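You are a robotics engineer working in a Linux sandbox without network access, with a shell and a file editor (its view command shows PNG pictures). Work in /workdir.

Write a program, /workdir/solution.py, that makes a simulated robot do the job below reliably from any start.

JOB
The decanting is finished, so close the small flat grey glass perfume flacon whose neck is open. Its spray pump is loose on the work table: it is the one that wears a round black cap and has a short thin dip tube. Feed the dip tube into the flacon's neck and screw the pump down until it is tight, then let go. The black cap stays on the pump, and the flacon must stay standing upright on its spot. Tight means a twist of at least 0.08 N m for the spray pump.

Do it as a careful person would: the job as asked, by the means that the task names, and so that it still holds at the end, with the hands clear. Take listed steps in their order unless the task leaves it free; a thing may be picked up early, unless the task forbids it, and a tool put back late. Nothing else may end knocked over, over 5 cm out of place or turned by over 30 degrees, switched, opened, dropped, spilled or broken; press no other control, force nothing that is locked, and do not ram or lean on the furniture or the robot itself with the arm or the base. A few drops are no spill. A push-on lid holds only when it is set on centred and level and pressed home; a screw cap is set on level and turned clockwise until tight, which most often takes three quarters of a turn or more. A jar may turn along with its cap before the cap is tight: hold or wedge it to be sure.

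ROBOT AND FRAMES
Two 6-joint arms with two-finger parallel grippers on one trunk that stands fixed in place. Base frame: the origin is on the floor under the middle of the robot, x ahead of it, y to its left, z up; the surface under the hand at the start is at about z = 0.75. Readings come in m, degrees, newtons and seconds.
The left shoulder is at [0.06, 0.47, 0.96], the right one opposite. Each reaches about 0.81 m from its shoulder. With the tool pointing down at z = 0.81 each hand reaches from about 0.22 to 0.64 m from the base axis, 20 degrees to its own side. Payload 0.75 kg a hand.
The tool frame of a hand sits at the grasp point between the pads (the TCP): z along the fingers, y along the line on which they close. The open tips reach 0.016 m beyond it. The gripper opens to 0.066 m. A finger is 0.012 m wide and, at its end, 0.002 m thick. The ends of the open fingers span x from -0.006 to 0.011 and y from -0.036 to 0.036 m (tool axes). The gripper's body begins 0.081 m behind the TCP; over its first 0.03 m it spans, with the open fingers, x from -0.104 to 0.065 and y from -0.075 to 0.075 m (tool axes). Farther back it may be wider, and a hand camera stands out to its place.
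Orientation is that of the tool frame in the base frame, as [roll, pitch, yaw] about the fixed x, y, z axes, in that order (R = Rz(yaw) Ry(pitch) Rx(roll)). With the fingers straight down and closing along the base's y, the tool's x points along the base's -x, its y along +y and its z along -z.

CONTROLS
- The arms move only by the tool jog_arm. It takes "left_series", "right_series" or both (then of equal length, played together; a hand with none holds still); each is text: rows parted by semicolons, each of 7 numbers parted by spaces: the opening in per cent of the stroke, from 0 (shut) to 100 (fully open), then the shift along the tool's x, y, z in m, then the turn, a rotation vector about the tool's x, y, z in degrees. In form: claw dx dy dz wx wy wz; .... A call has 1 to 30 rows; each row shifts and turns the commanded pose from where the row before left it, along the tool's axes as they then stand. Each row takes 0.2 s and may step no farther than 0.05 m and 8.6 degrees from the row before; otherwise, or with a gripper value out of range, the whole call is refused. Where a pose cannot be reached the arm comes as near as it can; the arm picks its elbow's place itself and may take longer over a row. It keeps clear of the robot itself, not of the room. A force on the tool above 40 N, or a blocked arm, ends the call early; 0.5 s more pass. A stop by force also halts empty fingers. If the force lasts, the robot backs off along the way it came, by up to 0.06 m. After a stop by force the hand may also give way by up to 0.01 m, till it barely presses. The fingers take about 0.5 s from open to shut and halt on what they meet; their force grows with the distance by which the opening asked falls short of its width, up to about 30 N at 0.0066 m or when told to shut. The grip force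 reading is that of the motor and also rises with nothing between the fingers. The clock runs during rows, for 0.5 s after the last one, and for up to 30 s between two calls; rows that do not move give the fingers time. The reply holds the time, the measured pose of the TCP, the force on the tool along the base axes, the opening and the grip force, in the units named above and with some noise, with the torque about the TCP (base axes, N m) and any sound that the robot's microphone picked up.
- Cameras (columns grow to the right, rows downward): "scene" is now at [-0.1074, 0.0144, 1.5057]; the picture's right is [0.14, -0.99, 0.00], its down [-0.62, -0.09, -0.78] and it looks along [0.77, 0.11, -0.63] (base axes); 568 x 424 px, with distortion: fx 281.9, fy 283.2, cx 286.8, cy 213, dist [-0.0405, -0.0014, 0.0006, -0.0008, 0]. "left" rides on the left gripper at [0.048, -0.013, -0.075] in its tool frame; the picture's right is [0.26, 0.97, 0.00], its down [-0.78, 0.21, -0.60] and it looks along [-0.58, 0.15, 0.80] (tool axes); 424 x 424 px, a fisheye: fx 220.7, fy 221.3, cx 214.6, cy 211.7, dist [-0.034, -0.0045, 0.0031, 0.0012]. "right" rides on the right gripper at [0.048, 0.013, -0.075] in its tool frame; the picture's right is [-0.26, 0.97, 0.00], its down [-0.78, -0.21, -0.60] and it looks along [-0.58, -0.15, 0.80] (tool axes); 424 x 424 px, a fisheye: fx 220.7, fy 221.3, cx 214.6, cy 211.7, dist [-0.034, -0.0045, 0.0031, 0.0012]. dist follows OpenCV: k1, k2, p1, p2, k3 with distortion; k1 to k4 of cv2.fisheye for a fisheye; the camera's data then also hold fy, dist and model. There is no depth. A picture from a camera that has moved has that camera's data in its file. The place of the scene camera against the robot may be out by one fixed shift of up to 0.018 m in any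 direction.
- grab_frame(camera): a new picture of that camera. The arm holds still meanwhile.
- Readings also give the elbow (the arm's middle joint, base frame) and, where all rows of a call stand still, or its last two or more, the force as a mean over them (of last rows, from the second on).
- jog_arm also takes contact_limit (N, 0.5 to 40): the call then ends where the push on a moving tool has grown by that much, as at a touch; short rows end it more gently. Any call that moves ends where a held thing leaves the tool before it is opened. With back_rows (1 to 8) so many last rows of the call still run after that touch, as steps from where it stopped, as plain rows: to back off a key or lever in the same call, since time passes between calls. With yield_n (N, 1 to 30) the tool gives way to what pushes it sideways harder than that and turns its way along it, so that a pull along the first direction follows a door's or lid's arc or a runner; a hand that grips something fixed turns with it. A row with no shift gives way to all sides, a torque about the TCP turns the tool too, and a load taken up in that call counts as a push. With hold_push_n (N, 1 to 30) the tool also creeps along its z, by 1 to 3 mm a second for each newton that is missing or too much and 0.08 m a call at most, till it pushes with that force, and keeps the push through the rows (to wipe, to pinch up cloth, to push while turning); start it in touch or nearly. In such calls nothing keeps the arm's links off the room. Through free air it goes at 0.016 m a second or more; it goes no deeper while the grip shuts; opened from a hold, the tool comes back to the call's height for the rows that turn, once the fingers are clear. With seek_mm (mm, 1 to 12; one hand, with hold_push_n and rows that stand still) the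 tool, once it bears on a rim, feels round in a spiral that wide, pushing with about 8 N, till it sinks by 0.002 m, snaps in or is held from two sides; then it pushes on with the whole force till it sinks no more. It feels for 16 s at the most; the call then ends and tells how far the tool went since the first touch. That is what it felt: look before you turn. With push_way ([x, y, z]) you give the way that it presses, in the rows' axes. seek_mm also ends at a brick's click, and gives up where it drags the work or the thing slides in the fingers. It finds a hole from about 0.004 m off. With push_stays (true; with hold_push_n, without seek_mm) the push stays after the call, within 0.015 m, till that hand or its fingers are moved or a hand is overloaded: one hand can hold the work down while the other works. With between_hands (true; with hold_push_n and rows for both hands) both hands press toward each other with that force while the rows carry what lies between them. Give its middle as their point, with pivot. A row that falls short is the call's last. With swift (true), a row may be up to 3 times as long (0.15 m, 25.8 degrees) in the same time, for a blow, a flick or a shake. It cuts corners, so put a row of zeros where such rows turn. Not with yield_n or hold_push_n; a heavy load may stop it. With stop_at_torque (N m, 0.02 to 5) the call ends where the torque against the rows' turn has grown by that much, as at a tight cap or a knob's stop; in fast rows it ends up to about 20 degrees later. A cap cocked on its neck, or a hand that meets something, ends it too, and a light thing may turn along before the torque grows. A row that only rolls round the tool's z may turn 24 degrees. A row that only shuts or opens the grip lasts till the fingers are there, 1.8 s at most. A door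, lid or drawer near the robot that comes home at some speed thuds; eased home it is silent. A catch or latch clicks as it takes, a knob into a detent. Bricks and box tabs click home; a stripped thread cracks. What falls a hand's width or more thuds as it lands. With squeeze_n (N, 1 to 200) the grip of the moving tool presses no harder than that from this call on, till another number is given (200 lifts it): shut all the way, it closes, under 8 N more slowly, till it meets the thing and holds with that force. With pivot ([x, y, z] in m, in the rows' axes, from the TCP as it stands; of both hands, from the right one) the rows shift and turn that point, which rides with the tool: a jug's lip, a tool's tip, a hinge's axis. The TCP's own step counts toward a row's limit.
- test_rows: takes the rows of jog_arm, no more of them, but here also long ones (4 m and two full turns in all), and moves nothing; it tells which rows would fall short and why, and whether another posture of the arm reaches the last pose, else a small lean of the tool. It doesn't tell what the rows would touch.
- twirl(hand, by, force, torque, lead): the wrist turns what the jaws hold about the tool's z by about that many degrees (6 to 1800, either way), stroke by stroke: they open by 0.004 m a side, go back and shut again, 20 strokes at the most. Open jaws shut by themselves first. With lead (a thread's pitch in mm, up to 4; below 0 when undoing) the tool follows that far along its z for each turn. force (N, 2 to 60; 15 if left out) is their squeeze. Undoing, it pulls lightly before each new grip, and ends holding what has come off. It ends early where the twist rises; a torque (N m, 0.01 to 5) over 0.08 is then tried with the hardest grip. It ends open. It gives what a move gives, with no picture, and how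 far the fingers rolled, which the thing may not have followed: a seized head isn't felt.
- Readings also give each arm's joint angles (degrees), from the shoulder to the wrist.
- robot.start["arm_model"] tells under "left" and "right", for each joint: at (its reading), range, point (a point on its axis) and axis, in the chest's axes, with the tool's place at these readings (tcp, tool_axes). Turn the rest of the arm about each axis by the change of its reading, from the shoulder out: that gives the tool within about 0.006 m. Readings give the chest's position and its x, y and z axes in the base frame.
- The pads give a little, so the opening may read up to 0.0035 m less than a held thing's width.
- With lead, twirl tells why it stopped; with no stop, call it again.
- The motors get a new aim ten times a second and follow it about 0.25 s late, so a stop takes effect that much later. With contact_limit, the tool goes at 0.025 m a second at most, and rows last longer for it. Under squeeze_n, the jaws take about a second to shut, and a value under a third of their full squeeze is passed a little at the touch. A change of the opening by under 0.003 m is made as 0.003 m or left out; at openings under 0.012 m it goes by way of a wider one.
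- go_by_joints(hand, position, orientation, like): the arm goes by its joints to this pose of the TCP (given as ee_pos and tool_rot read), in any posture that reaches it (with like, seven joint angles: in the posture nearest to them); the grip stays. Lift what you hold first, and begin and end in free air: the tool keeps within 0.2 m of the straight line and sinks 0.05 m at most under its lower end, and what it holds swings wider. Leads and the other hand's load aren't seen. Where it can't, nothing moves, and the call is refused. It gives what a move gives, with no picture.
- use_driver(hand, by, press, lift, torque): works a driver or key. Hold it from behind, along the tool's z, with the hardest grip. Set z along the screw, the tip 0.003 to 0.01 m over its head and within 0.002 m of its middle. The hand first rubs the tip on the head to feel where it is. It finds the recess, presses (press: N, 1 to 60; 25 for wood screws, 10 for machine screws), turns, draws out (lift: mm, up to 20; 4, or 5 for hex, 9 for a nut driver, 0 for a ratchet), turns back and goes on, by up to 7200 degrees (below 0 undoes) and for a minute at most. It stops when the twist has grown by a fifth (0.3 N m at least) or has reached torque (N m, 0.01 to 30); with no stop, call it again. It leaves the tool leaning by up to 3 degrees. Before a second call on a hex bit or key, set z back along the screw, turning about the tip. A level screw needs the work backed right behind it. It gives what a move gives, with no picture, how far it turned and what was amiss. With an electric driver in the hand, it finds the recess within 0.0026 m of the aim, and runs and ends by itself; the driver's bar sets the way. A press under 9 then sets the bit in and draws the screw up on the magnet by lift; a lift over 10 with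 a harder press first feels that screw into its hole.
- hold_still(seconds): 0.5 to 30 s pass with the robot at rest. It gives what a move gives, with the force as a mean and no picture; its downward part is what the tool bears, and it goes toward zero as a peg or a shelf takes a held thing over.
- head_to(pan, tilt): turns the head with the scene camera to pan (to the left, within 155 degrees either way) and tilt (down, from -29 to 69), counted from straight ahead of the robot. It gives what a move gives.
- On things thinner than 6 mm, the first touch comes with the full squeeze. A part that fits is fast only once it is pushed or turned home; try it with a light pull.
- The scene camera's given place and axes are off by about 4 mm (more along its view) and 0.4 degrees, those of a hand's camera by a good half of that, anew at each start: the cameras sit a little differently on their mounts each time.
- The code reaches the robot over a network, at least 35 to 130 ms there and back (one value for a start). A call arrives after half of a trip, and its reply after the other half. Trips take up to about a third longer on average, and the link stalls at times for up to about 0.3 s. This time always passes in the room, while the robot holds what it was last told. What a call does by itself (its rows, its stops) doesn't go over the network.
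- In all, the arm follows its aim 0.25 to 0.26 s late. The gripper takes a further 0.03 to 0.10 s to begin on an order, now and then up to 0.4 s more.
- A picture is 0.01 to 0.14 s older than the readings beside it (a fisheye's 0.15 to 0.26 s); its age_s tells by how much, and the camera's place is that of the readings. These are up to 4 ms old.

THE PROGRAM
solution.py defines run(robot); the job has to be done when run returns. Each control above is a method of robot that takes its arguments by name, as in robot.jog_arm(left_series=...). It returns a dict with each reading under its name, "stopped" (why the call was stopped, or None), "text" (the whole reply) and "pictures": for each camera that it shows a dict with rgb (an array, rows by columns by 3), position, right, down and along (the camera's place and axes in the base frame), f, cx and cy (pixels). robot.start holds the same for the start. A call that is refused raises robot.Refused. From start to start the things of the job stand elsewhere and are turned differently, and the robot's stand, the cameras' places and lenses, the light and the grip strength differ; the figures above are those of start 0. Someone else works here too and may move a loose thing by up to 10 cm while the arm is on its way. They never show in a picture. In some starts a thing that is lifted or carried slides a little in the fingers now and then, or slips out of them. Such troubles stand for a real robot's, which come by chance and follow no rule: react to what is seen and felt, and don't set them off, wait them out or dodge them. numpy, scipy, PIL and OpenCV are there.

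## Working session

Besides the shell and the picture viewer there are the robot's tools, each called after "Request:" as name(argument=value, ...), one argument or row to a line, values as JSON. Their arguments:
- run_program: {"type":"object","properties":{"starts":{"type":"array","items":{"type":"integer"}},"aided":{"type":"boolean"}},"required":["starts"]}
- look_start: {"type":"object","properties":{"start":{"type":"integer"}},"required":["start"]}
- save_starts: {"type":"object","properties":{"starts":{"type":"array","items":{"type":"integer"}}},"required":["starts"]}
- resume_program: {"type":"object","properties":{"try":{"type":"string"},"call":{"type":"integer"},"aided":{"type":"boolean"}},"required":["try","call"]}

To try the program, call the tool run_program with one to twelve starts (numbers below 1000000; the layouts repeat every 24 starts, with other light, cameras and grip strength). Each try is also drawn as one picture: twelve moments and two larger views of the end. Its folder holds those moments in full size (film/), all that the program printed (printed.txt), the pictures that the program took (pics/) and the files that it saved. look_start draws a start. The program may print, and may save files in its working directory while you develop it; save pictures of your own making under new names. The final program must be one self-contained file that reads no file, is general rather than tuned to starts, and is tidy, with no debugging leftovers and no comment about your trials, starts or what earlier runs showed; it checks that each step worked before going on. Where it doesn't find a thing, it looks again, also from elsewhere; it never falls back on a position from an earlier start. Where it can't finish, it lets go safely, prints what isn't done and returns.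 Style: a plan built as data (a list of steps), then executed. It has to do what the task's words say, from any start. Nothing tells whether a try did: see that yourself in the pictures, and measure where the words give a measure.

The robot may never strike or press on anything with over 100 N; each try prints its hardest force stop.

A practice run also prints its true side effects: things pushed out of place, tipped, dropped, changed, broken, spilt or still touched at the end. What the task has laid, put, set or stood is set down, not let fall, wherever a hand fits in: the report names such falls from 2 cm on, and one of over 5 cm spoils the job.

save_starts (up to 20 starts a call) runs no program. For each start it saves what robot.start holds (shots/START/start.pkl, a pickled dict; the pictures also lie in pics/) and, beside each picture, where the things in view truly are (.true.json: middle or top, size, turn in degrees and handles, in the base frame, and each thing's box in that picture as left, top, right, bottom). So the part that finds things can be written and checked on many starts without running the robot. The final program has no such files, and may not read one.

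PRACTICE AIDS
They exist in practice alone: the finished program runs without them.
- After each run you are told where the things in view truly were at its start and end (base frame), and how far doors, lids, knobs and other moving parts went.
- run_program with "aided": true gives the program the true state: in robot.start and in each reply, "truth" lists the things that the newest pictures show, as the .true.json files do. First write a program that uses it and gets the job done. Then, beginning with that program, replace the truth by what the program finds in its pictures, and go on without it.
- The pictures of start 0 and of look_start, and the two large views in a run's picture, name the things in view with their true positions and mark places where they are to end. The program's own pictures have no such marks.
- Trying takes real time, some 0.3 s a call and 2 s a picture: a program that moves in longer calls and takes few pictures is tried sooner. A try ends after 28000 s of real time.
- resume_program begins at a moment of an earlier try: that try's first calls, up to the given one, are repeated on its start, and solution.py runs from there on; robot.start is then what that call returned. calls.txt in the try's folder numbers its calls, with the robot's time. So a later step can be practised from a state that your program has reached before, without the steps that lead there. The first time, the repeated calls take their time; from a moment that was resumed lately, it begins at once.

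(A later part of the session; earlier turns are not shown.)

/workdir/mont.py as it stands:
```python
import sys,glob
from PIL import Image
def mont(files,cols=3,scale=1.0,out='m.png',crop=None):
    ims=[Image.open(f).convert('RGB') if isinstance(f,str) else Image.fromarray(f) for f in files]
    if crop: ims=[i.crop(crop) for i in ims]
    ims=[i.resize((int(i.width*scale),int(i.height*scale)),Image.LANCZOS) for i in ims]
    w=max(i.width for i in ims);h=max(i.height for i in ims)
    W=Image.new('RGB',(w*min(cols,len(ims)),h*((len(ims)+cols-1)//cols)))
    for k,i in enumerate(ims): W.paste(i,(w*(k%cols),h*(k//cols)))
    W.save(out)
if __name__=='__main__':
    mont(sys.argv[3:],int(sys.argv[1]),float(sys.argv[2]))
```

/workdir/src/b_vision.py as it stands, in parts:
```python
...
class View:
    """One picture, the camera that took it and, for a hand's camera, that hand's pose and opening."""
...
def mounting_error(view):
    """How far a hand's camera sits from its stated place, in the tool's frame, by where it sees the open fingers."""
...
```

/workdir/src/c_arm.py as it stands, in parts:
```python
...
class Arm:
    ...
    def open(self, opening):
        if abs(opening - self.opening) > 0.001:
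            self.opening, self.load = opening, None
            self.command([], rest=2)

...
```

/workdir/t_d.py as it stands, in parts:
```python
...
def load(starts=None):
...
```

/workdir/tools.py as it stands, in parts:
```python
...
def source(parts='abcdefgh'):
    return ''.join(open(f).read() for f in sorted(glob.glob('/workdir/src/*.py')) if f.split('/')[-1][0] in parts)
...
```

```bash
cd /workdir && sed -n 331,600p src/e_job.py; cat src/h_plan.py
```

```text
            own = [balls(arm, arm.linkage.joints(*feed_pose(mouth - back * heading(toward), toward, height)), 0)
                   for back, height in ((0, SEATED), (0, 0.05), (0, 0.08), (STAND_OFF, 0.07))]
            gap = np.min([gap_between(cover, each) for each in own], 0)
            row += np.where(gap > 0.015, shortfall(gap, 0.04, 0.01), np.inf)
            row += shortfall(gap_between(lines, own[1]), 0.005, 0.005)
            row += sum(shortfall(abs(wrap(toward - tried)), 30, 10) for tried in self.feeds)
        i, k = cheapest(costs, "feed the tube and watch it")
        self.feeds.append(AROUND[i])
        return AROUND[i], places[few[k]], axes[few[k]]

    def come_over_neck(self):
        """Hold the pump upright over the flacon, with the other hand's camera looking on."""
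        arm, watcher = self.arm, self.other(self.arm)
        self.feeds_in_grip += 1
        toward, *watching = self.plan_feed()
        axes = feed_pose(self.mouth, toward, 0)[1]
        axes = righting(axes @ arm.load.axes[:, 2]) @ axes
        self.park(watcher)
        watcher.open(FULL_OPENING)
        self.travel(arm, self.mouth + (TUBE_END + 0.025) * UP - STAND_OFF * heading(toward) - axes @ arm.load.place, axes)
        self.travel(watcher, *watching)
        watched, flacon = (self.sight_flacon(hand.view()) for hand in (watcher, arm))
        arm.move(flacon.place + (TUBE_END + 0.018) * UP - axes @ arm.load.place, axes, 0.002)
        flacon = refine(body_score, view := arm.view(), flacon, 0.004, 1.5, spin=2, depth=0.002)
        self.table.flacon = refine(open_score, view, flacon, 0.0015, 1, spin=1, depth=0.002)
        pump = self.see_load(view)
        self.watched = watched, arm.in_tool(pump._replace(place=pump.place + watched.place - self.table.flacon.place))

    def sight_mouth(self, shown):
        """The way from the cap to the mouth and the tube's direction, by the pictures of both hands.

        Each camera tells well how the neck lies to the side of the tube, and poorly how far behind it."""
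        arm, view, score = self.arm, self.arm.view(), open_score if shown else body_score
        self.table.flacon = refine(score, view, self.table.flacon, 0.0015, 0.4, spin=0.5, depth=0.0005)
        sightings = [(view.eye, self.see_load(view, shown), self.table.flacon)]
        view, (flacon, load) = self.other(arm).view(), self.watched
        flacon, pump, whole = track(score, view, flacon, 0.0001), arm.in_base(load), shown == TUBE_END
        if whole:
            pump = seek(pump_score, view, pump, 0.015, offsets(13, 6) @ np.eye(3)[:2])
        pump = refine(partial(pump_score, shown=shown), view, pump, 0.002, 2 if whole else 0.5, depth=0.002 * whole)
        sightings.append((view.eye, pump, flacon))
        self.watched = flacon, arm.in_tool(pump)
        if whole and (min(flacon.score, self.table.flacon.score) < 0.75 * FLACON_SEEN or pump.score < 0.9 * TUBE_SEEN):
            raise Setback("the neck or the tube is out of sight")
        axes = arm.in_base(arm.load).axes
        ways, ups = [], [(np.eye(3) / 5 ** 2, UP @ axes)]
        for eye, pump, flacon in sightings:
            basis = pump.axes.T @ frame(pump.place + shown * pump.axes[:, 2] - eye, pump.axes[:, 2])
            ways.append((basis / np.square([0.0003, 0.0015, 0.008]) @ basis.T, (flacon.place - pump.place) @ pump.axes))
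            ups.append((np.outer(basis[:, 0], basis[:, 0]) / 1.5 ** 2, flacon.axes[:, 2] @ pump.axes))
        way, up = (np.linalg.solve(sum(w for w, _ in pairs), sum(w @ v for w, v in pairs)) for pairs in (ways, ups))
        axes = righting(-axes @ unit(up)) @ axes
        return axes @ way, axes[:, 2]

    def aim_tube(self):
        """Stand the pump upright with the tip of its tube just over the mouth."""
        arm = self.arm
        for attempt in range(7):
            way, tube = self.sight_mouth(TUBE_END)
            miss, lean = length((way - TUBE_END * tube)[:2]), np.degrees(length(tube[:2]))
            if miss < 0.003 and lean < 2 + attempt / 2 and -way[2] < TUBE_END + 0.012:
                return
            axes, tube = (righting(tube) @ arm.axes, -UP) if lean > 2 else (arm.axes, tube)
            over = way + (0.007 + min(miss, 0.008) / 3) * UP - TUBE_END * tube
            arm.move(arm.in_base(arm.load).place + over - axes @ arm.load.place, axes, 0.001)
        raise Setback("the tube's tip does not settle over the mouth")

    def enter(self, end, shown, clearance, depth, tries):
        """Lower the part of the pump that ends at `end` this deep into the mouth; gives the tool's height at the rim.

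        Each time that it lands on the rim, the odds of where the mouth truly is are revised."""
        arm, hole = self.arm, Hole(clearance)
        for attempt in range(tries):
            if attempt % 5 == 0:
                way, tube = self.sight_mouth(shown)
                rim, axes = arm.place + way - end * tube, arm.axes
                if length((rim - arm.place)[:2]) > 0.007:
                    raise Setback("the tube is not in line with the neck")
            if not arm.lower(arm.place[2] - rim[2] + depth, line=(rim + hole.likeliest(), axes)):
                return rim[2]
            hole.missed(arm.place - rim)
            arm.move(np.r_[arm.place[:2], max(rim[2], arm.place[2]) + 0.006], axes)
        raise Setback("the pump does not go down into the neck")

    def feed_tube(self):
        self.enter(TUBE_END, TUBE_END, 0.0025, 0.014, 6)

    def sink_housing(self):
        """Bring the pump down onto the thread; from then on the flacon would come along if it were lifted."""
        for _ in range(2):
            rim = self.enter(HOUSING_END, 0.033, 0.001, 0.007, 25)
            self.state = SUNK
            self.arm.lower(0.016)
            if -self.sight_mouth(0)[0][2] < HOUSING_END - 0.004:
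                return self.seat_collar(rim - HOUSING_END + SEATED + 0.002)
            self.state = HELD
            self.arm.move(self.arm.place + 0.006 * UP)
        raise Setback("the neck does not take the pump")

    def seat_collar(self, seated):
        """While the tool stays over this height, the collar may stand on the rim: feel round until it drops over it."""
        arm, hole = self.arm, Hole(0.001)
        rim, axes = arm.place, arm.axes
        for _ in range(6):
            if arm.place[2] < max(seated, rim[2] - 0.003):
                return
            hole.missed(arm.place - rim)
            arm.move(np.r_[arm.place[:2], rim[2] + 0.004], axes)
            arm.lower(0.014, line=(rim + hole.likeliest(), axes))

    def leave_pump(self):
        arm = self.arm
        arm.relax()
        self.table.flacon = self.table.flacon._replace(place=self.mouth)
        self.state = ON_NECK
        arm.open(2 * CAP_RADIUS + 0.004)
        arm.open(0.044)
        arm.move(arm.place + 0.06 * UP - 0.02 * arm.axes[:, 2])

    # ---- screwing the pump down

    def plan_stroke(self):
        """The long, upright clockwise stroke round the cap that suits best."""
        plans = []
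        for arm, lean, spin in product(self.arms, range(0, 41, 4), (0, 180)):
            firsts = leaning(np.arange(0, 360, 5), lean, spin)
            axes = arm.tilt @ firsts
            places = screw_place(self.mouth + SEATED * UP, axes)
            costs = self.table.cost(arm, places, axes, SCREW_OPENING, 0.01, flacon=False)
            joints = arm.linkage.joints(places, axes)
            costs[np.abs(joints - np.roll(joints, 1, 0)).max(1) > 20] = np.inf
            for span in (150, 120, 90, 70):
                along = np.array([np.roll(costs, k) for k in range(span // 5 + 1)])
                worst = 4 * along.max(0) + np.abs(np.roll(joints[:, 5], span // 10)) / 500
                plans.append((worst.min() + lean / 8 + (150 - span) / 40, Stroke(arm, firsts[np.argmin(worst)], span)))
        return plans[cheapest([plan[0] for plan in plans], "turn the cap")[0]][1]

    def sight_cap(self, reach, lean=3):
        view = self.arm.view()
        if not self.capped(view, reach, self.arm.tilt, lean):
            raise Setback("the cap is not to be seen on the flacon")
        return view

    def approach_cap(self):
        """Bring the open fingers down round the cap, as they stand at the end of a stroke."""
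        self.stroke = self.plan_stroke()
        arm = self.arm = self.stroke.arm
        self.park(self.other(arm))
        arm.open(FULL_OPENING)
        axes = self.stroke.axes(1.0)
        self.travel(arm, screw_place(self.mouth + SEATED * UP, axes) - 0.07 * axes[:, 2], axes)
        for reach, back in ((0.03, 0.03), (0.008, 0.005)):
            self.sight_cap(reach)
            arm.move(screw_place(self.cap.place, axes) - back * axes[:, 2], axes, 0.002)
        self.learn_stroke()

    def learn_stroke(self):
        """Go back along the stroke with open fingers and see, at three places, how the hand must stand."""
        arm, stroke = self.arm, self.stroke
        arm.open(FULL_OPENING)
        for share in (1.0, 0.5, 0.0):
            axes = stroke.axes(share)
            arm.move(screw_place(stroke.caps.get(share, self.cap.place), axes) + 0.003 * UP, axes, 0.002, pace=1.0)
            stroke.learn(share, self.sight_cap(0.012).eye, self.cap)
        arm.open(SCREW_OPENING)

    def come_round(self):
        """Bring the open fingers to the beginning of the stroke; gives the angle by which the flacon has turned."""
        yaw, (place, axes) = self.yaw, self.stroke.pose(0.0)
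        self.arm.move(place + 0.002 * UP, axes, pace=1.0)
        self.sight_cap(0.012, lean=0.7)
        self.stroke.renew(self.cap.place)
        return wrap(yaw - self.yaw - 70, 180) + 70

    def grip_cap(self):
        """Take hold of the cap, and slide the flacon back by it if the strokes have dragged it from its spot."""
        arm, stroke = self.arm, self.stroke
        arm.move(*stroke.pose(0.0), within=0.001)
        arm.relax()
        arm.shut(30)
        if not arm.holds_cap():
            raise Setback("the fingers missed the cap")
        if length(stroke.drift) > DRIFT:
            start = arm.place
            arm.move(start - stroke.drift, pace=0.3)
            stroke.shift((arm.place - start) * LEVEL)

    def release_cap(self):
        self.arm.relax()
        self.arm.open(SCREW_OPENING)
        self.arm.move(self.arm.place + 0.006 * UP)

    def twist(self, angle, pace, ease=0):
        """Grip the cap, bear down on it so that the table holds the flacon, turn it and let go."""
        self.grip_cap()
        self.arm.bear_along([], self.push - ease)
        self.arm.bear_along(self.stroke.path(angle), self.push - ease, pace)
        self.release_cap()

    def start_thread(self):
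        """The first stroke also sets the pump level, so the stroke is learned anew after it."""
        self.twist(self.stroke.span, SLOW)
        self.state, self.turned = THREADED, 0.0
        self.learn_stroke()

    def run_down(self):
        """Turn the pump to the end of its thread, bearing down harder if the flacon turns along."""
        for _ in range(12):
            if self.turned > THREAD:
                return
            angle = min(self.stroke.span, THREAD - self.turned + 30)
            self.twist(angle, SLOW)
            followed = self.come_round()
            self.turned += angle - followed
            if followed > max(angle / 4, PROOF):
                self.push = min(self.push + 3, MOST_PUSH)
        raise Setback("the pump does not run down its thread")

    def tighten(self):
        """A quick twist carries the pressed-down flacon round only through a tight pump and a cap that is fast on it."""
        for ease in (0, 2, 4):
            self.twist(LAST_TWIST, QUICK, ease)
            if self.come_round() > PROOF:
                self.state = TIGHT
                return
            self.twist(self.stroke.span, SLOW)
            self.come_round()
        self.state = SLIPPING
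        raise Setback("the twist does not reach the flacon")

    def press_cap_home(self):
        """Lift the cap a little, put it back and press it onto the pump."""
        arm = self.arm
        self.grip_cap()
        line = arm.place, arm.axes
        arm.move(arm.place + 0.018 * UP, pace=0.3)
        arm.lower(0.026, line=line)
        arm.bear_along([], MOST_PUSH)
        self.release_cap()
        self.state, self.turned = THREADED, 0.0
        self.come_round()

    def check_closed(self):
        if not self.capped(self.look_at(self.mouth, 0.16, 55), 0.03):
            raise Setback("the cap is not to be seen on the flacon")
        self.park_both()
        self.state = DONE

    # ---- after a setback

    def back_off(self):
        """Let go of a pump that stands on the neck, and raise both hands."""
        if self.state == SUNK:
            self.leave_pump()
        for arm in self.arms:
            if arm.load and not arm.holds_cap():
                arm.load, self.state = None, LOST
            if not arm.load and arm.opening < PICK_OPENING:
                arm.relax()
                arm.open(PICK_OPENING)
            arm.rise(TABLE + 0.135)
        if self.state in (AWKWARD, HANDY):
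            self.state = LOST
        if self.state == HELD and self.feeds_in_grip >= 2:
            self.state = CARRIED


# ---------------------------------------------------------------- the plan

Step = namedtuple("Step", "aim action when")

ON_TABLE, IN_HAND = {LOST, AWKWARD, HANDY}, {CARRIED, HELD}
ON_FLACON = {ON_NECK, THREADED, SLIPPING, TIGHT}

PLAN = [
    Step("raise the hands", Job.back_off, {SUNK} | ON_TABLE | IN_HAND | ON_FLACON),
    Step("look at the neck", Job.inspect_neck, {LOST} | ON_FLACON),
    Step("find the flacon", Job.find_flacon, {LOST} | IN_HAND),
    Step("find the pump", Job.find_pump, {LOST}),
    Step("take the pump to move it", Job.take_to_move, {AWKWARD}),
    Step("lay the pump within reach", Job.lay_down, {CARRIED}),
    Step("take the pump to feed it", Job.take_to_feed, {HANDY}),
    Step("hold the pump over the neck", Job.come_over_neck, {HELD}),
    Step("aim the tube at the mouth", Job.aim_tube, {HELD}),
    Step("feed the tube into the neck", Job.feed_tube, {HELD}),
    Step("sink the pump onto the neck", Job.sink_housing, {HELD}),
    Step("leave the pump on the neck", Job.leave_pump, {SUNK}),
    Step("bring the fingers round the cap", Job.approach_cap, {ON_NECK, THREADED, SLIPPING}),
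    Step("press the cap home on the pump", Job.press_cap_home, {SLIPPING}),
    Step("start the pump on its thread", Job.start_thread, {ON_NECK}),
    Step("screw the pump down", Job.run_down, {THREADED}),
    Step("tighten the pump", Job.tighten, {THREADED}),
    Step("let go", Job.back_off, {TIGHT}),
    Step("look at the closed flacon", Job.check_closed, {TIGHT}),
]
RETREAT = [
    PLAN[0],
    Step("put the pump down", Job.lay_down, IN_HAND),
    Step("take the hands away", Job.park_both, ON_TABLE | ON_FLACON),
]
ROUNDS = 10


def execute(job, steps):
    """Do those of the steps that the state of the job calls for, up to the first setback."""
    try:
        for step in steps:
            if job.state in step.when:
                print(step.aim)
                step.action(job)
    except Setback as setback:
        print("setback:", setback)


def run(robot):
    job = Job(robot)
    for _ in range(ROUNDS):
        execute(job, PLAN)
        if job.state == DONE:
            print("done: the pump is tight on the flacon")
            return
    for step in RETREAT:
        execute(job, [step])
    print(f"not done: the pump is {job.state}")
```

```bash
cd /workdir && cat dev/aid.py dev/exp11.py; cat t_s.py; cat ed.py; cat t_m2.py
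```

```text
# ======== development wrapper
import pickle, traceback, sys
np.set_printoptions(precision=4, suppress=True, linewidth=170)
LOG = []; STATE = {'n': 0, 'truth': {}, 'time': 0}
NAMES = {'small perfume flacon': 'F', 'round flacon cap': 'C', 'spray pump': 'P'}
def _mm(v): return np.round(np.asarray(v) * 1000, 1)
_call = Link.call
def call(self, control, **a):
    r = _call(self, control, **a); STATE['n'] += 1; STATE['time'] = self.readings.get('time')
    T = {}
    for t in r.get('truth') or []:
        if t['name'] in NAMES:
            k = NAMES[t['name']]
            if k == 'P':
                c = [x for x in r['truth'] if x['name'] == 'round flacon cap']
                if not c or length(np.array(c[0]['centre']) - t['centre']) > 0.035: continue
            T[k] = (np.array(t['centre']), t['yaw'], t['tilt'])
    if control == 'grab_frame':
        STATE['truth'] = T
        for p in r['pictures'].values(): p['n'] = STATE['n']; p['cam'] = a['camera']; p['truth'] = T; p['boxes'] = {NAMES[t['name']]: t.get('box') for t in r.get('truth') or [] if NAMES.get(t['name']) in T and length(np.array(t['centre']) - T[NAMES[t['name']]][0]) < 1e-6}
        print('  [%d t=%.0f] %s' % (STATE['n'], STATE['time'], a['camera']), ' '.join('%s%s y%.0f t%.0f' % (k, _mm(v[0]).astype(int), v[1], v[2]) for k, v in sorted(T.items())))
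    elif r.get('stopped') or r.get('sound'): print('  [%d] stop' % STATE['n'], r.get('stopped'), r.get('sound'))
    odd = [l for l in r.get('text', '').split('\n') if l and not l.startswith(('left', 'right', 'time:', 'chest', 'head', 'truth'))]
    if odd and control != 'grab_frame': print('  [%d] TEXT' % STATE['n'], ' | '.join(odd)[:300])
    return r
Link.call = call
def _kind(score): return 'flacon' if score in (body_score, open_score) else 'closed' if score is closed_score else 'pump'
_refine = refine
def refine(score, view, guess, *a, **k):
    s = _refine(score, view, guess, *a, **k); kind = _kind(score); T = view.picture.get('truth', {})
    t = T.get('F' if kind != 'pump' else 'C'); e = _mm(s.place - t[0] - (0.026 * UP if kind != 'pump' else 0)) if t else None
    if not STATE.get('seek'): print('      %s %.2f moved %s err %s ax %s' % (kind, s.score, _mm(s.place - guess.place), e, s.axes[:, 2].round(2)), 'yaw %.0f' % wrap(azimuth(s.axes[:, 0]) - t[1], 180) if t and kind != 'pump' else '')
    if not STATE.get('seek'): LOG.append(dict(op='refine', kind=kind, n=view.picture.get('n'), guess=tuple(guess), args=a, kw=getattr(score, 'keywords', {}), out=tuple(s), step=STATE.get('step')))
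    return s
_seek = seek
def seek(score, view, guess, *a, **k):
    STATE['seek'] = True; s = _seek(score, view, guess, *a, **k); STATE['seek'] = False; kind = _kind(score); T = view.picture.get('truth', {})
    t = T.get('F' if kind != 'pump' else 'C'); e = _mm(s.place - t[0] - (0.026 * UP if kind != 'pump' else 0)) if t else None
    print('      seek %s %.2f moved %s err %s ax %s' % (kind, s.score, _mm(s.place - guess.place), e, s.axes[:, 2].round(2)))
    LOG.append(dict(op='seek', kind=kind, n=view.picture.get('n'), guess=tuple(guess), args=a, out=tuple(s), step=STATE.get('step')))
    return s
PICS = {}
def _logged(f, kind):
    def g(view, centre, half):
        r = f(view, centre, half); s = r[0]
        print('      search %s %.2f/%.2f %s az %.0f' % (kind, s.score, r[1].score if len(r) > 1 else 0, _mm(s.place), azimuth(s.axes[:, 0 if kind == 'flacon' else 2])))
        LOG.append(dict(op='search', kind=kind, n=view.picture.get('n'), args=(centre, half), out=tuple(s), step=STATE.get('step')))
        return r
    return g
search_pump, search_flacon = _logged(search_pump, 'pump'), _logged(search_flacon, 'flacon')
_view = View.__init__
def _init(self, picture, hand=None):
    _view(self, picture, hand); picture['hand'] = hand; PICS[picture.get('n', 0)] = picture
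View.__init__ = _init
def _trace(cls, name, show):
    f = getattr(cls, name)
    def g(self, *a, **k):
        r = f(self, *a, **k); print('   ', name, show(self, r, *a)); return r
    setattr(cls, name, g)
_best = lambda s, r: [(round(float(p[0]), 1), p[1].side, [int(x) for x in p[2]]) for a in s.arms for p in [min((p for p in r if p[1] is a), key=lambda p: p[0])]]
_trace(Job, 'plan_carry', _best)
_trace(Job, 'plan_feed_grip', _best)
_trace(Job, 'plan_feed', lambda s, r: (r[0], r[1].round(3), r[2][:, 2].round(2), r[2][:, 0].round(2)))
_trace(Arm, 'shut', lambda s, r, f: (s.side, float(s.read('gripper_width')), float(s.read('grip_force')), s.place, s.read('ft_force')))
_sight_mouth = Job.sight_mouth
def sight_mouth(self, shown):
    n0 = len(LOG); r = _sight_mouth(self, shown)
    T = STATE['truth']; out = '    sight_mouth way %s tube %s' % (_mm(r[0]), r[1].round(3)); true = None
    if len(T) == 3:
        true = T['F'][0] + 0.026 * UP - T['C'][0], unit(T['P'][0] - T['C'][0])
        out += ' TRUE %s %s t%s ERR %s' % (_mm(true[0]), true[1].round(2), T['C'][2], _mm(r[0] - true[0]))
    LOG.append(dict(op='mouth', n=STATE['n'], first=n0, shown=shown, out=r, true=true)); print(out)
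    return (true[0], r[1]) if CHEAT and true else r
Job.sight_mouth = sight_mouth
_trace(Job, 'plan_stroke', lambda s, r: (r.arm.side, r.span, r.first[:, 2].round(2), r.first[:, 0].round(2)))
_trace(Stroke, 'learn', lambda s, r, *a: 'lean %.1f tilt %s drift %s' % (np.degrees(s.leans[a[0]][1]), turn_vector(s.arm.tilt).round(1), _mm(s.drift)))
_trace(Job, 'twist', lambda s, r, *a: 'turned %.0f push %d %s' % (s.turned, s.push, a))
_trace(Job, 'seat_collar', lambda s, r, h: 'over by %.1f' % (1e3 * (s.arm.place[2] - h)))
_trace(Job, 'come_round', lambda s, r, *a: '%.1f' % r)
_trace(Job, 'capped', lambda s, r, v, *a: '%s cap %.2f body %.2f' % (r, mark(capped_score, v, *s.table.flacon[:2]), mark(body_score, v, *s.table.flacon[:2])))
_trace(Arm, 'move', lambda s, r, p, *a: '%s to %s miss %s F %s call %d' % (s.side, _mm(p), _mm(s.place - p), s.read('ft_force').round(0), STATE['n']) if not STATE.get('lower') else '\b')
_lower = Arm.lower
def lower(self, *a, **k):
    STATE['lower'] = True; out = sys.stdout; sys.stdout = open('/dev/null', 'w'); z = self.place[2]
    try: r = _lower(self, *a, **k)
    finally: STATE['lower'] = False; sys.stdout = out
    print('    lower', r, 'by %.1f' % ((z - self.place[2]) * 1e3), _mm(self.place), self.read('ft_force').round(0), 'call', STATE['n']); return r
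Arm.lower = lower
def _pushy(name):
    f = getattr(Arm, name)
    def g(self, *a, **k):
        F = self.read('ft_force').round(0); z = _mm(self.place); r = f(self, *a, **k); print('   ', name, z, F, '->', _mm(self.place), self.read('ft_force').round(0), 'strain', self.strain.round(1), 'call', STATE['n'])
        if name == 'bear_along':
            T = [self.read('ft_torque')]
            for _ in range(EXTRA): self.command([], rest=1); T.append(self.read('ft_torque'))
            LOG.append(dict(op='bear', n=STATE['n'], T=np.array(T), F=self.read('ft_force'), axes=self.axes, place=self.place, joints=self.joints, strain=self.strain, rows=len(a[0]), grip=float(self.read('grip_force')), side=self.side))
        if PEEK and name == 'bear_along': self.link.call('grab_frame', camera=self.side)
        return r
    setattr(Arm, name, g)
_pushy('relax'); _pushy('bear_along')
_command = Arm.command
def command(self, aims, *a, **k):
    before = (self.aim.copy(), self.joints, self.place, self.strain); r = _command(self, aims, *a, **k)
    LOG.append(dict(op='cmd', n=STATE['n'], side=self.side, before=before, aim=self.aim.copy(), joints=self.joints, place=self.place, strain=self.strain, bias=self.bias.copy(), F=self.read('ft_force'), text=self.link.readings.get('text', '')[:200]))
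    return r
Arm.command = command
def _marked(step):
    def action(job):
        if STATE['n'] > 900: raise SystemExit('too many calls')
        STATE['step'] = step.aim; print('== call', STATE['n'], 't', STATE['time']); return step.action(job)
    return step._replace(action=action)
PLAN[:] = [_marked(s) for s in PLAN]
_run = run
def run(robot):
    out = sys.stdout; sys.stdout = open('debug.txt', 'w')
    try:
        if robot.start['time'] > 1: resume(robot)
        _run(robot)
    except BaseException: traceback.print_exc(file=sys.stdout)
    finally:
        pickle.dump((LOG, PICS), open('log.pkl', 'wb')); sys.stdout.close(); sys.stdout = out
        print(''.join(open('debug.txt').readlines()[-1:])[:200])

def resume(robot):
    aims = {}; print(robot.start.keys())
    if 'arm_model' not in robot.start: robot.start['arm_model'] = pickle.load(open('/workdir/shots/0/start.pkl', 'rb'))['arm_model']
    for side in ('left', 'right'):
        place = np.array(robot.start[side + '_ee_pos']) + 0.02 * UP; rot = robot.start[side + '_tool_rot']
        r = robot.go_by_joints(hand=side, position=list(place), orientation=list(rot), like=list(robot.start[side + '_joint angles'])); robot.start.update(r)
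        aims[side] = Linkage(robot.start, side).joints(place, Rotation.from_euler('xyz', rot, degrees=True).as_matrix())
    robot.start['pictures'] = {'scene': robot.grab_frame(camera='scene')['pictures']['scene']}
    _init = Job.__init__
    def init(self, robot):
        _init(self, robot); self.state = ON_NECK
        for arm in self.arms: arm.aim = aims[arm.side]; print(arm.side, 'strain', arm.strain)
        F = [t for t in robot.grab_frame(camera='left')['truth'] + robot.grab_frame(camera='right')['truth'] if t['name'] == 'small perfume flacon'][0]
        self.table.flacon = Sight(np.array(F['centre']) + 0.026 * UP + [0.004, -0.004, 0], about('z', F['yaw']), 1)
        self.feeds = [0]
    Job.__init__ = init
EXTRA = 0; CHEAT = False; PEEK = False

def lift_test(job):
    arm = job.arm; job.grip_cap(); start = arm.place; arm.view()
    arm.move(start + 0.012 * UP); arm.view(); t = STATE['truth']
    print('TEST lifted', _mm(arm.place - start), 'LATCHED' if t['C'][0][2] - t['F'][0][2] < 0.038 else 'OFF', t['C'][0][2], t['F'][0][2])
    arm.move(start); job.release_cap()
PLAN.insert([s.aim for s in PLAN].index('let go'), _marked(Step('lift test', lift_test, {TIGHT})))
"per-stroke summary: t_s.py 032_start50 ..."
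import sys,re,glob,pickle,numpy as np
np.set_printoptions(precision=2,suppress=True,linewidth=200,floatmode='fixed',sign=' ')
for d in sorted(sum([glob.glob(f'runs/{a}*') for a in sys.argv[1:]],[])):
    t=open(f'{d}/debug.txt').read(); L,P=pickle.load(open(f'{d}/log.pkl','rb'))
    B=[e for e in L if e['op']=='bear']
    print(d[5:], *['\n   '+re.sub(' +',' ',l.strip())[:100] for l in t[t.find('bring the fingers'):].splitlines() if re.match('setback|TEST',l)][:6])
    pics=sorted(n for n in P if 'C' in P[n].get('truth',{}) and 'F' in P[n]['truth'])
    groups=[]
    for e in B:
        if e['rows']==0: groups.append([])
        groups[-1].append(e)
    tot=0
    for k,g in enumerate(groups):
        a=P[max(n for n in pics if n<g[0]['n'])]['truth']; later=[n for n in pics if n>g[-1]['n']]
        if not later: continue
        b=P[min(later)]['truth']; c=(a['C'][1]-b['C'][1]+60)%360-60; f=(a['F'][1]-b['F'][1]+60)%360-60; tot+=c-f
        if k==0: print('   %s lean %.0f grip %.0f'%(g[0]['side'],np.degrees(np.arccos(-g[0]['axes'][2,2])),g[0]['grip']))
        print('   cap %3d fl %3d tot %3d z%d'%(c,f,tot,b['C'][0][2]*1e3+.5),'mv',((b['F'][0]-a['F'][0])*1e3).round().astype(int)[:2],'T',np.array([100*e['T'].mean(0)@e['axes'][:,2] for e in g]).round().astype(int),'Fz',np.array([e['F'][2] for e in g]).round().astype(int),'dz %.0f'%((g[-1]['place'][2]-g[0]['place'][2])*1e3))
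def ed(f,*pairs):
    p=f'/workdir/src/{f}.py' if '/' not in f else f; s=open(p).read()
    for a,b in zip(pairs[::2],pairs[1::2]):
        assert s.count(a)==1,(s.count(a),a); s=s.replace(a,b)
    open(p,'w').write(s)
from tools import *
import sys,time
exec(source('ab'))
FINGERS_SEEN=-1
_f=fit; last=[]
def fit(*a,**k):
    r=_f(*a,**k); last.append(r.score); return r
th,E0,S0=pickle.load(open('fing.pkl','rb')); k=0; dev=[]; sc=[]; t0=time.time()
for i in list(range(24))+list(range(100,120)):
    st=pickle.load(open(f'shots/{i}/start.pkl','rb'))
    for side in ('left','right'):
        place=np.array(st[side+'_ee_pos']); axes=Rotation.from_euler('xyz',st[side+'_tool_rot'],degrees=True).as_matrix(); last.clear()
        e=mounting_error(View(st['pictures'][side],(place,axes,st[side+'_gripper_width']))); dev.append(np.abs(e-E0[k]).max()*1e3); sc.append(max(last)); k+=1
print('start pictures: dev max',np.sort(dev)[-5:].round(1),'scores',np.sort(sc)[:5].round(2),(time.time()-t0)/88)
for d in ['runs/052_start36','runs/052_start37','runs/052_start40','runs/052_start43','runs/052_start47','runs/054_start53','runs/054_start55','runs/054_start71']:
    L,P=pickle.load(open(d+'/log.pkl','rb')); out=d[5:]
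    for side in ('left','right'):
        ps=[p for p in P.values() if p.get('cam')==side and p['hand'][2]>0.0655][:8]; E=[]; S=[]
        for p in ps: last.clear(); E.append(mounting_error(View(p,p['hand']))*1e3); S.append(max(last))
        E=np.array(E)
        if len(E): m=np.median(E,0); out+='\n   %s %-20s dev %s sc %s'%(side[0],m.round(1),np.abs(E-m).max(1).round(1),np.round(S,2))
    print(out)
```

```bash
cd /workdir && export OMP_NUM_THREADS=1 && cat tools.py && cat > t_m4.py <<'E'
from tools import *
exec(source('ab'))
E={'left':[],'right':[]}
for i in list(range(24))+list(range(100,120)):
    st=pickle.load(open(f'shots/{i}/start.pkl','rb'))
    for side in ('left','right'):
        place=np.array(st[side+'_ee_pos']); axes=Rotation.from_euler('xyz',st[side+'_tool_rot'],degrees=True).as_matrix()
        E[side].append(mounting_error(View(st['pictures'][side],(place,axes,st[side+'_gripper_width'])))*1e3)
for s in E: e=np.array(E[s]); print(s,e.mean(0).round(2),np.median(e,0).round(2),e.std(0).round(2),np.abs(e).max(0).round(1))
E
python t_m4.py; grep -n -E "^(raise|look|find|take|lay|hold|aim|feed|sink|leave|bring|start|screw|tighten|let|setback|==)" runs/054_start44/debug.txt | paste - - | cut -c1-110
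```

```text
import json,pickle,glob,numpy as np,cv2
from PIL import Image
from mont import mont
np.set_printoptions(precision=4,suppress=True,linewidth=170)
def source(parts='abcdefgh'):
    return ''.join(open(f).read() for f in sorted(glob.glob('/workdir/src/*.py')) if f.split('/')[-1][0] in parts)
def pic(path):
    path=path.replace('.png',''); d=json.load(open(path+'.json')); d['rgb']=np.array(Image.open(path+'.png').convert('RGB')); return d
def shot_truth(i):
    seen={}
    for c in ['scene','left','right']:
        for t in json.load(open(f'/workdir/shots/{i}/pics/000_{c}.true.json'))['things']: seen[t['name']]=t
    return seen
def drawn(ns,view,sight,kind,half=0.05,n=240,layer=None,gamma=1.0):
    "rectified crop round a sighting with the model's outline"
    unit,UP,outline=ns['unit'],ns['UP'],ns['outline']; shape=ns['BODY_SHAPE'] if kind=='flacon' else ns['CAP_SHAPE']
    place,axes=sight[0],sight[1]; P=place+axes@(shape.mean(0)+(0.016*UP if kind=='pump' else 0.008*UP))
    a=unit(P-view.eye); r=unit(np.cross(a,UP)); d=np.cross(a,r); g=np.linspace(-half,half,n)
    G=P+g[None,:,None]*r+g[:,None,None]*d; uv=view.project(G).astype(np.float32)
    if layer: im=np.repeat(np.clip(60+view.greyness(0.8,uv)*190,0,255).astype(np.uint8)[...,None],3,-1)
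    else: im=(255*(cv2.remap(view.picture['rgb'],uv[...,0],uv[...,1],cv2.INTER_CUBIC)/255.)**gamma).astype(np.uint8)
    hid=~view.shows(G); im[hid&((np.indices(hid.shape).sum(0)%6)==0)]=(0,90,200)
    extra=ns['ring'](0.00525,0,12) if kind=='flacon' else np.outer([0.014,0.022,0.035,0.047],UP)
    for Q,col in [(outline(shape,(view.eye-place)@axes,40)[0],(0,255,0)),(extra,(255,0,0))]:
        D=place+Q@axes.T-view.eye; D=D/(D@a)[:,None]*np.linalg.norm(P-view.eye)
        for x,y in zip(D@r,D@d): cv2.circle(im,(int((x+half)/2/half*(n-1)*16),int((y+half)/2/half*(n-1)*16)),14,col,-1,cv2.LINE_AA,4)
    return np.ascontiguousarray(im)
def label(im,t):
    cv2.putText(im,t,(2,12),cv2.FONT_HERSHEY_SIMPLEX,0.42,(0,0,0),3,cv2.LINE_AA); cv2.putText(im,t,(2,12),cv2.FONT_HERSHEY_SIMPLEX,0.42,(255,255,0),1,cv2.LINE_AA); return im
left [ 0.12  0.29 -0.89] [ 0.07  0.33 -0.99] [1.87 1.6  2.4 ] [6.7 4.8 8.1]
right [ 0.17 -0.02 -0.24] [ 0.22  0.15 -0.31] [2.31 1.24 2.38] [5.7 2.7 6.1]
1:raise the hands	2:== call 0 t 0
3:look at the neck	4:== call 0 t 0
5:find the flacon	6:== call 0 t 0
11:find the pump	12:== call 6 t 10.2
16:take the pump to move it	17:== call 6 t 10.2
48:lay the pump within reach	49:== call 38 t 51.0
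66:take the pump to feed it	67:== call 57 t 81.3
93:hold the pump over the neck	94:== call 80 t 109.9
109:aim the tube at the mouth	110:== call 89 t 129.3
121:setback: the neck or the tube is out of sight	122:raise the hands
123:== call 91 t 129.3	124:find the flacon
125:== call 92 t 132.2	134:hold the pump over the neck
135:== call 98 t 150.7	150:aim the tube at the mouth
151:== call 106 t 174.9	162:setback: the neck or the tube is out of sight
163:raise the hands	164:== call 108 t 174.9
165:find the flacon	166:== call 111 t 180.3
175:lay the pump within reach	176:== call 117 t 199.8
193:take the pump to feed it	194:== call 138 t 230.4
220:hold the pump over the neck	221:== call 169 t 261.0
236:aim the tube at the mouth	237:== call 175 t 276.8
248:setback: the neck or the tube is out of sight	249:raise the hands
250:== call 177 t 276.8	251:find the flacon
252:== call 179 t 281.0	261:hold the pump over the neck
262:== call 185 t 299.6	270:setback: the flacon is not where it was seen
271:raise the hands	272:== call 190 t 319.6
273:find the flacon	274:== call 193 t 324.9
283:lay the pump within reach	284:== call 199 t 343.7
301:take the pump to feed it	302:== call 226 t 381.3
328:hold the pump over the neck	329:== call 262 t 417.1
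344:aim the tube at the mouth	345:== call 269 t 436.0
356:setback: the neck or the tube is out of sight	357:raise the hands
358:== call 271 t 436.0	359:find the flacon
360:== call 273 t 440.4	369:hold the pump over the neck
370:== call 279 t 460.0	385:aim the tube at the mouth
386:== call 286 t 481.5	397:setback: the neck or the tube is out of sight
398:raise the hands	399:== call 288 t 481.5
400:find the flacon	401:== call 291 t 487.0
410:lay the pump within reach	411:== call 297 t 506.7
428:take the pump to feed it	429:== call 319 t 538.9
455:hold the pump over the neck	456:== call 352 t 570.6
464:setback: the flacon is not where it was seen	465:raise the hands
466:== call 357 t 584.2	467:find the flacon
468:== call 358 t 586.2	477:hold the pump over the neck
478:== call 364 t 604.3	493:aim the tube at the mouth
494:== call 371 t 625.5	530:feed the tube into the neck
531:== call 386 t 637.9	544:sink the pump onto the neck
545:== call 398 t 650.0	567:leave the pump on the neck
568:== call 418 t 666.5	571:bring the fingers round the cap
572:== call 422 t 671.9	602:start the pump on its thread
603:== call 446 t 710.7	630:screw the pump down
631:== call 467 t 741.5	674:tighten the pump
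675:== call 506 t 810.5	691:== call 519 t 825.9
702:let go	703:== call 530 t 836.5
704:look at the closed flacon	705:== call 533 t 840.3
```

```bash
cd /workdir && export OMP_NUM_THREADS=1 && sed -n '93,121p;134,162p;261,270p' runs/054_start44/debug.txt | cut -c1-190; cat t_pics.py; python t_pics.py 054_start44:86,87,90,91,107,108,189,190
```

```text
hold the pump over the neck
== call 80 t 109.9
    plan_feed (np.int64(0), array([ 0.48 , -0.001,  0.88 ]), array([ 0.22, -0.84, -0.5 ]), array([ 0.13, -0.48,  0.87]))
  [85 t=125] left C[ 470 -180  879] y-141 t4 F[ 494 -136  776] y-18 t0 P[ 470 -182  854] y-141 t4
      seek flacon 0.64 moved [15.5 18.1  5.4] err [19.   2.   5.4] ax [-0.02 -0.02  1.  ]
      flacon 0.88 moved [-1.2  4.3  2.2] err [17.7  6.3  7.6] ax [-0.03  0.02  1.  ] yaw 9
  [86 t=125] right C[ 470 -180  879] y-141 t4 F[ 494 -136  776] y-18 t0 P[ 470 -182  854] y-141 t4
      seek flacon 0.39 moved [20.7 -1.5 18.3] err [ 24.1 -17.6  18.3] ax [ 0.02 -0.01  1.  ]
      flacon 0.77 moved [ 0.5 -1.5 -2.6] err [ 24.6 -19.1  15.7] ax [-0.   -0.07  1.  ] yaw 13
    move right to [ 512.8 -156.6  886.8] miss [0.7 1.1 0. ] F [-7. -7.  4.] call 88
  [89 t=129] right C[ 540 -182  885] y-141 t4 F[ 494 -136  776] y-18 t0 P[ 539 -183  860] y-141 t4
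      flacon 0.29 moved [13.4 -2.3 15.1] err [ 38.  -21.4  30.8] ax [-0.01 -0.09  1.  ] yaw 13
      flacon 0.51 moved [-2.8 -1.6  4.1] err [ 35.2 -23.   34.9] ax [-0.01 -0.09  1.  ] yaw 13
      pump 0.51 moved [0.1 0.4 0.6] err [-20.6  28.3  -1.7] ax [ 0.   -0.01 -1.  ] 
      pump 0.58 moved [0.3 1.7 0.4] err [-20.4  29.6  -1.8] ax [-0.   -0.03 -1.  ] 
      seek pump 0.64 moved [ 4.   0.8 -0.4] err [-16.6  28.7  -2.7] ax [-0.05 -0.02 -1.  ]
aim the tube at the mouth
== call 89 t 129.3
  [90 t=129] right C[ 540 -182  885] y-141 t4 F[ 494 -136  776] y-18 t0 P[ 539 -183  860] y-141 t4
      flacon 0.59 moved [-0.3 -1.7 -0. ] err [ 34.9 -24.7  34.9] ax [-0.   -0.1   0.99] yaw 14
      pump 0.49 moved [0.1 0.5 0.5] err [-20.6  28.4  -1.7] ax [ 0.   -0.01 -1.  ] 
      pump 0.58 moved [0.3 1.9 0.4] err [-20.4  29.8  -1.8] ax [-0.   -0.04 -1.  ] 
      seek pump 0.66 moved [ 3.4  1.2 -0.2] err [-17.3  29.1  -2.5] ax [-0.05 -0.02 -1.  ]
  [91 t=129] left C[ 540 -182  885] y-141 t4 F[ 494 -136  776] y-18 t0 P[ 539 -183  860] y-141 t4
      flacon 0.87 moved [-0.  -0.1  0.1] err [17.7  6.2  7.7] ax [-0.03  0.02  1.  ] yaw 9
      flacon 0.91 moved [-0.7 -0.6  0.5] err [17.   5.7  8.1] ax [-0.05  0.02  1.  ] yaw 9
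      seek pump 0.36 moved [4.  3.3 5.8] err [-34.2  60.6 -23.7] ax [ 0.08 -0.06 -0.99]
      pump 0.36 moved [-0.   0.8  0.4] err [-34.2  61.4 -23.4] ax [ 0.08 -0.06 -1.  ] 
setback: the neck or the tube is out of sight
hold the pump over the neck
== call 98 t 150.7
    plan_feed (np.int64(70), array([ 0.412, -0.083,  0.867]), array([ 0.66, -0.38, -0.64]), array([ 0.56, -0.32,  0.77]))
  [102 t=171] left C[ 490 -190  884] y-64 t3 F[ 494 -136  776] y-18 t0 P[ 490 -189  859] y-64 t3
      seek flacon 0.75 moved [-6.4  9.7  1.5] err [-7.6 -1.4  1.5] ax [0.02 0.02 1.  ]
      flacon 1.10 moved [-0.1  1.3  0.8] err [-7.7 -0.1  2.3] ax [0.04 0.04 1.  ] yaw 3
  [103 t=171] right C[ 490 -190  884] y-64 t3 F[ 494 -136  776] y-18 t0 P[ 490 -188  859] y-64 t3
      seek flacon 0.56 moved [ -9.8   3.2 -15.9] err [-11.   -7.8 -15.9] ax [-0.05  0.01  1.  ]
      flacon 0.83 moved [ 0.9  0.3 -0.2] err [-10.1  -7.5 -16.1] ax [-0.03  0.01  1.  ] yaw -5
    move right to [ 483.3 -149.4  855. ] miss [ 0.   0.1 -1.2] F [-10.  -6.   3.] call 105
  [106 t=175] right C[ 498 -141  862] y-64 t2 F[ 494 -136  776] y-18 t0 P[ 497 -140  837] y-64 t2
      flacon 0.58 moved [-3.4  3.1  3.8] err [-13.5  -4.3 -12.2] ax [-0.06  0.03  1.  ] yaw -4
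      flacon 0.91 moved [ 1.6  0.9 -0.3] err [-11.9  -3.4 -12.5] ax [-0.03  0.01  1.  ] yaw -3
      pump 0.29 moved [ 0.9 -0.4  0.4] err [-13.1  -2.8 -11.9] ax [-0.01  0.   -1.  ] 
      pump 0.28 moved [-1.6  0.8  0. ] err [-15.7  -1.5 -12.2] ax [-0.05  0.02 -1.  ] 
      seek pump 0.54 moved [3.5 6.2 0.3] err [-10.5   3.8 -12. ] ax [ 0.11  0.08 -0.99]
aim the tube at the mouth
== call 106 t 174.9
  [107 t=175] right C[ 498 -141  862] y-64 t2 F[ 494 -136  776] y-18 t0 P[ 497 -140  837] y-64 t2
      flacon 0.93 moved [-0.   0.  -0.2] err [-11.9  -3.4 -12.7] ax [-0.03  0.01  1.  ] yaw -3
      pump 0.30 moved [ 1.1 -0.5  0.3] err [-13.   -2.9 -12. ] ax [-0.01  0.   -1.  ] 
      pump 0.27 moved [-1.6  0.9  0.2] err [-15.7  -1.5 -12.1] ax [-0.06  0.03 -1.  ] 
      seek pump 0.54 moved [ 4.4  6.3 -0. ] err [ -9.7   3.9 -12.3] ax [ 0.13  0.18 -0.97]
  [108 t=175] left C[ 498 -141  862] y-64 t2 F[ 494 -136  776] y-18 t0 P[ 498 -140  837] y-64 t2
      flacon 1.10 moved [ 0.   0.1 -0. ] err [-7.7 -0.   2.2] ax [0.04 0.04 1.  ] yaw 3
      flacon 1.11 moved [ 0.1  0.2 -0.1] err [-7.6  0.1  2.2] ax [0.04 0.05 1.  ] yaw 3
      seek pump 0.62 moved [ 5.2  1.1 -4.3] err [-4.7  2.  -1.8] ax [-0.05 -0.01 -1.  ]
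      pump 0.62 moved [ 0.3 -0.2 -0.2] err [-4.5  1.8 -2. ] ax [-0.05 -0.01 -1.  ] 
setback: the neck or the tube is out of sight
hold the pump over the neck
== call 185 t 299.6
    plan_feed (np.int64(10), array([ 0.481, -0.038,  0.849]), array([ 0.22, -0.84, -0.5 ]), array([ 0.13, -0.48,  0.87]))
  [189 t=320] left C[ 475 -184  877] y-130 t4 F[ 494 -136  776] y-18 t0 P[ 475 -186  852] y-130 t4
      seek flacon 0.73 moved [14.6 17.8  5. ] err [16.2  3.7  5. ] ax [-0.02  0.    1.  ]
      flacon 1.14 moved [-0.9  3.6  1.8] err [15.3  7.3  6.7] ax [-0.03  0.04  1.  ] yaw 8
  [190 t=320] right C[ 475 -184  877] y-130 t4 F[ 494 -136  776] y-18 t0 P[ 476 -186  852] y-130 t4
      seek flacon 0.32 moved [ 16.2 -18.8  16. ] err [ 17.8 -32.9  16. ] ax [0.01 0.02 1.  ]
      flacon 0.60 moved [-0.   0.1 -1.3] err [ 17.8 -32.9  14.7] ax [-0.01  0.03  1.  ] yaw 23
setback: the flacon is not where it was seen
"whole pictures: t_pics.py run:n1,n2 ..."
from tools import *
import sys
ims=[]
for a in sys.argv[1:]:
    run,k=a.split(':'); L,P=pickle.load(open(f'runs/{run}/log.pkl','rb'))
    for n in map(int,k.split(',')): ims.append(label(cv2.resize(P[n]['rgb'],(426,318) if P[n]['rgb'].shape[1]>500 else (426,426))[:426].copy() if P[n]['rgb'].shape[1]<500 else np.vstack([cv2.resize(P[n]['rgb'],(426,318)),np.zeros((108,426,3),np.uint8)]),'%s %d'%(run,n)))
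mont(ims,min(3,len(ims)),1)Traceback (most recent call last):
  File "/workdir/t_pics.py", line 7, in <module>
    for n in map(int,k.split(',')): ims.append(label(cv2.resize(P[n]['rgb'],(426,318) if P[n]['rgb'].shape[1]>500 else (426,426))[:426].copy() if P[n]['rgb'].shape[1]<500 else np.vstack([cv2.resize(P[n]['rgb'],(426,318)),np.zeros((108,426,3),np.uint8)]),'%s %d'%(run,n)))
                                                                                                                                                  ~^^^
KeyError: 87
```

```bash
cd /workdir && export OMP_NUM_THREADS=1 && python t_pics.py 054_start44:86,89,103,106,108,190
```

```text
(no output)
```

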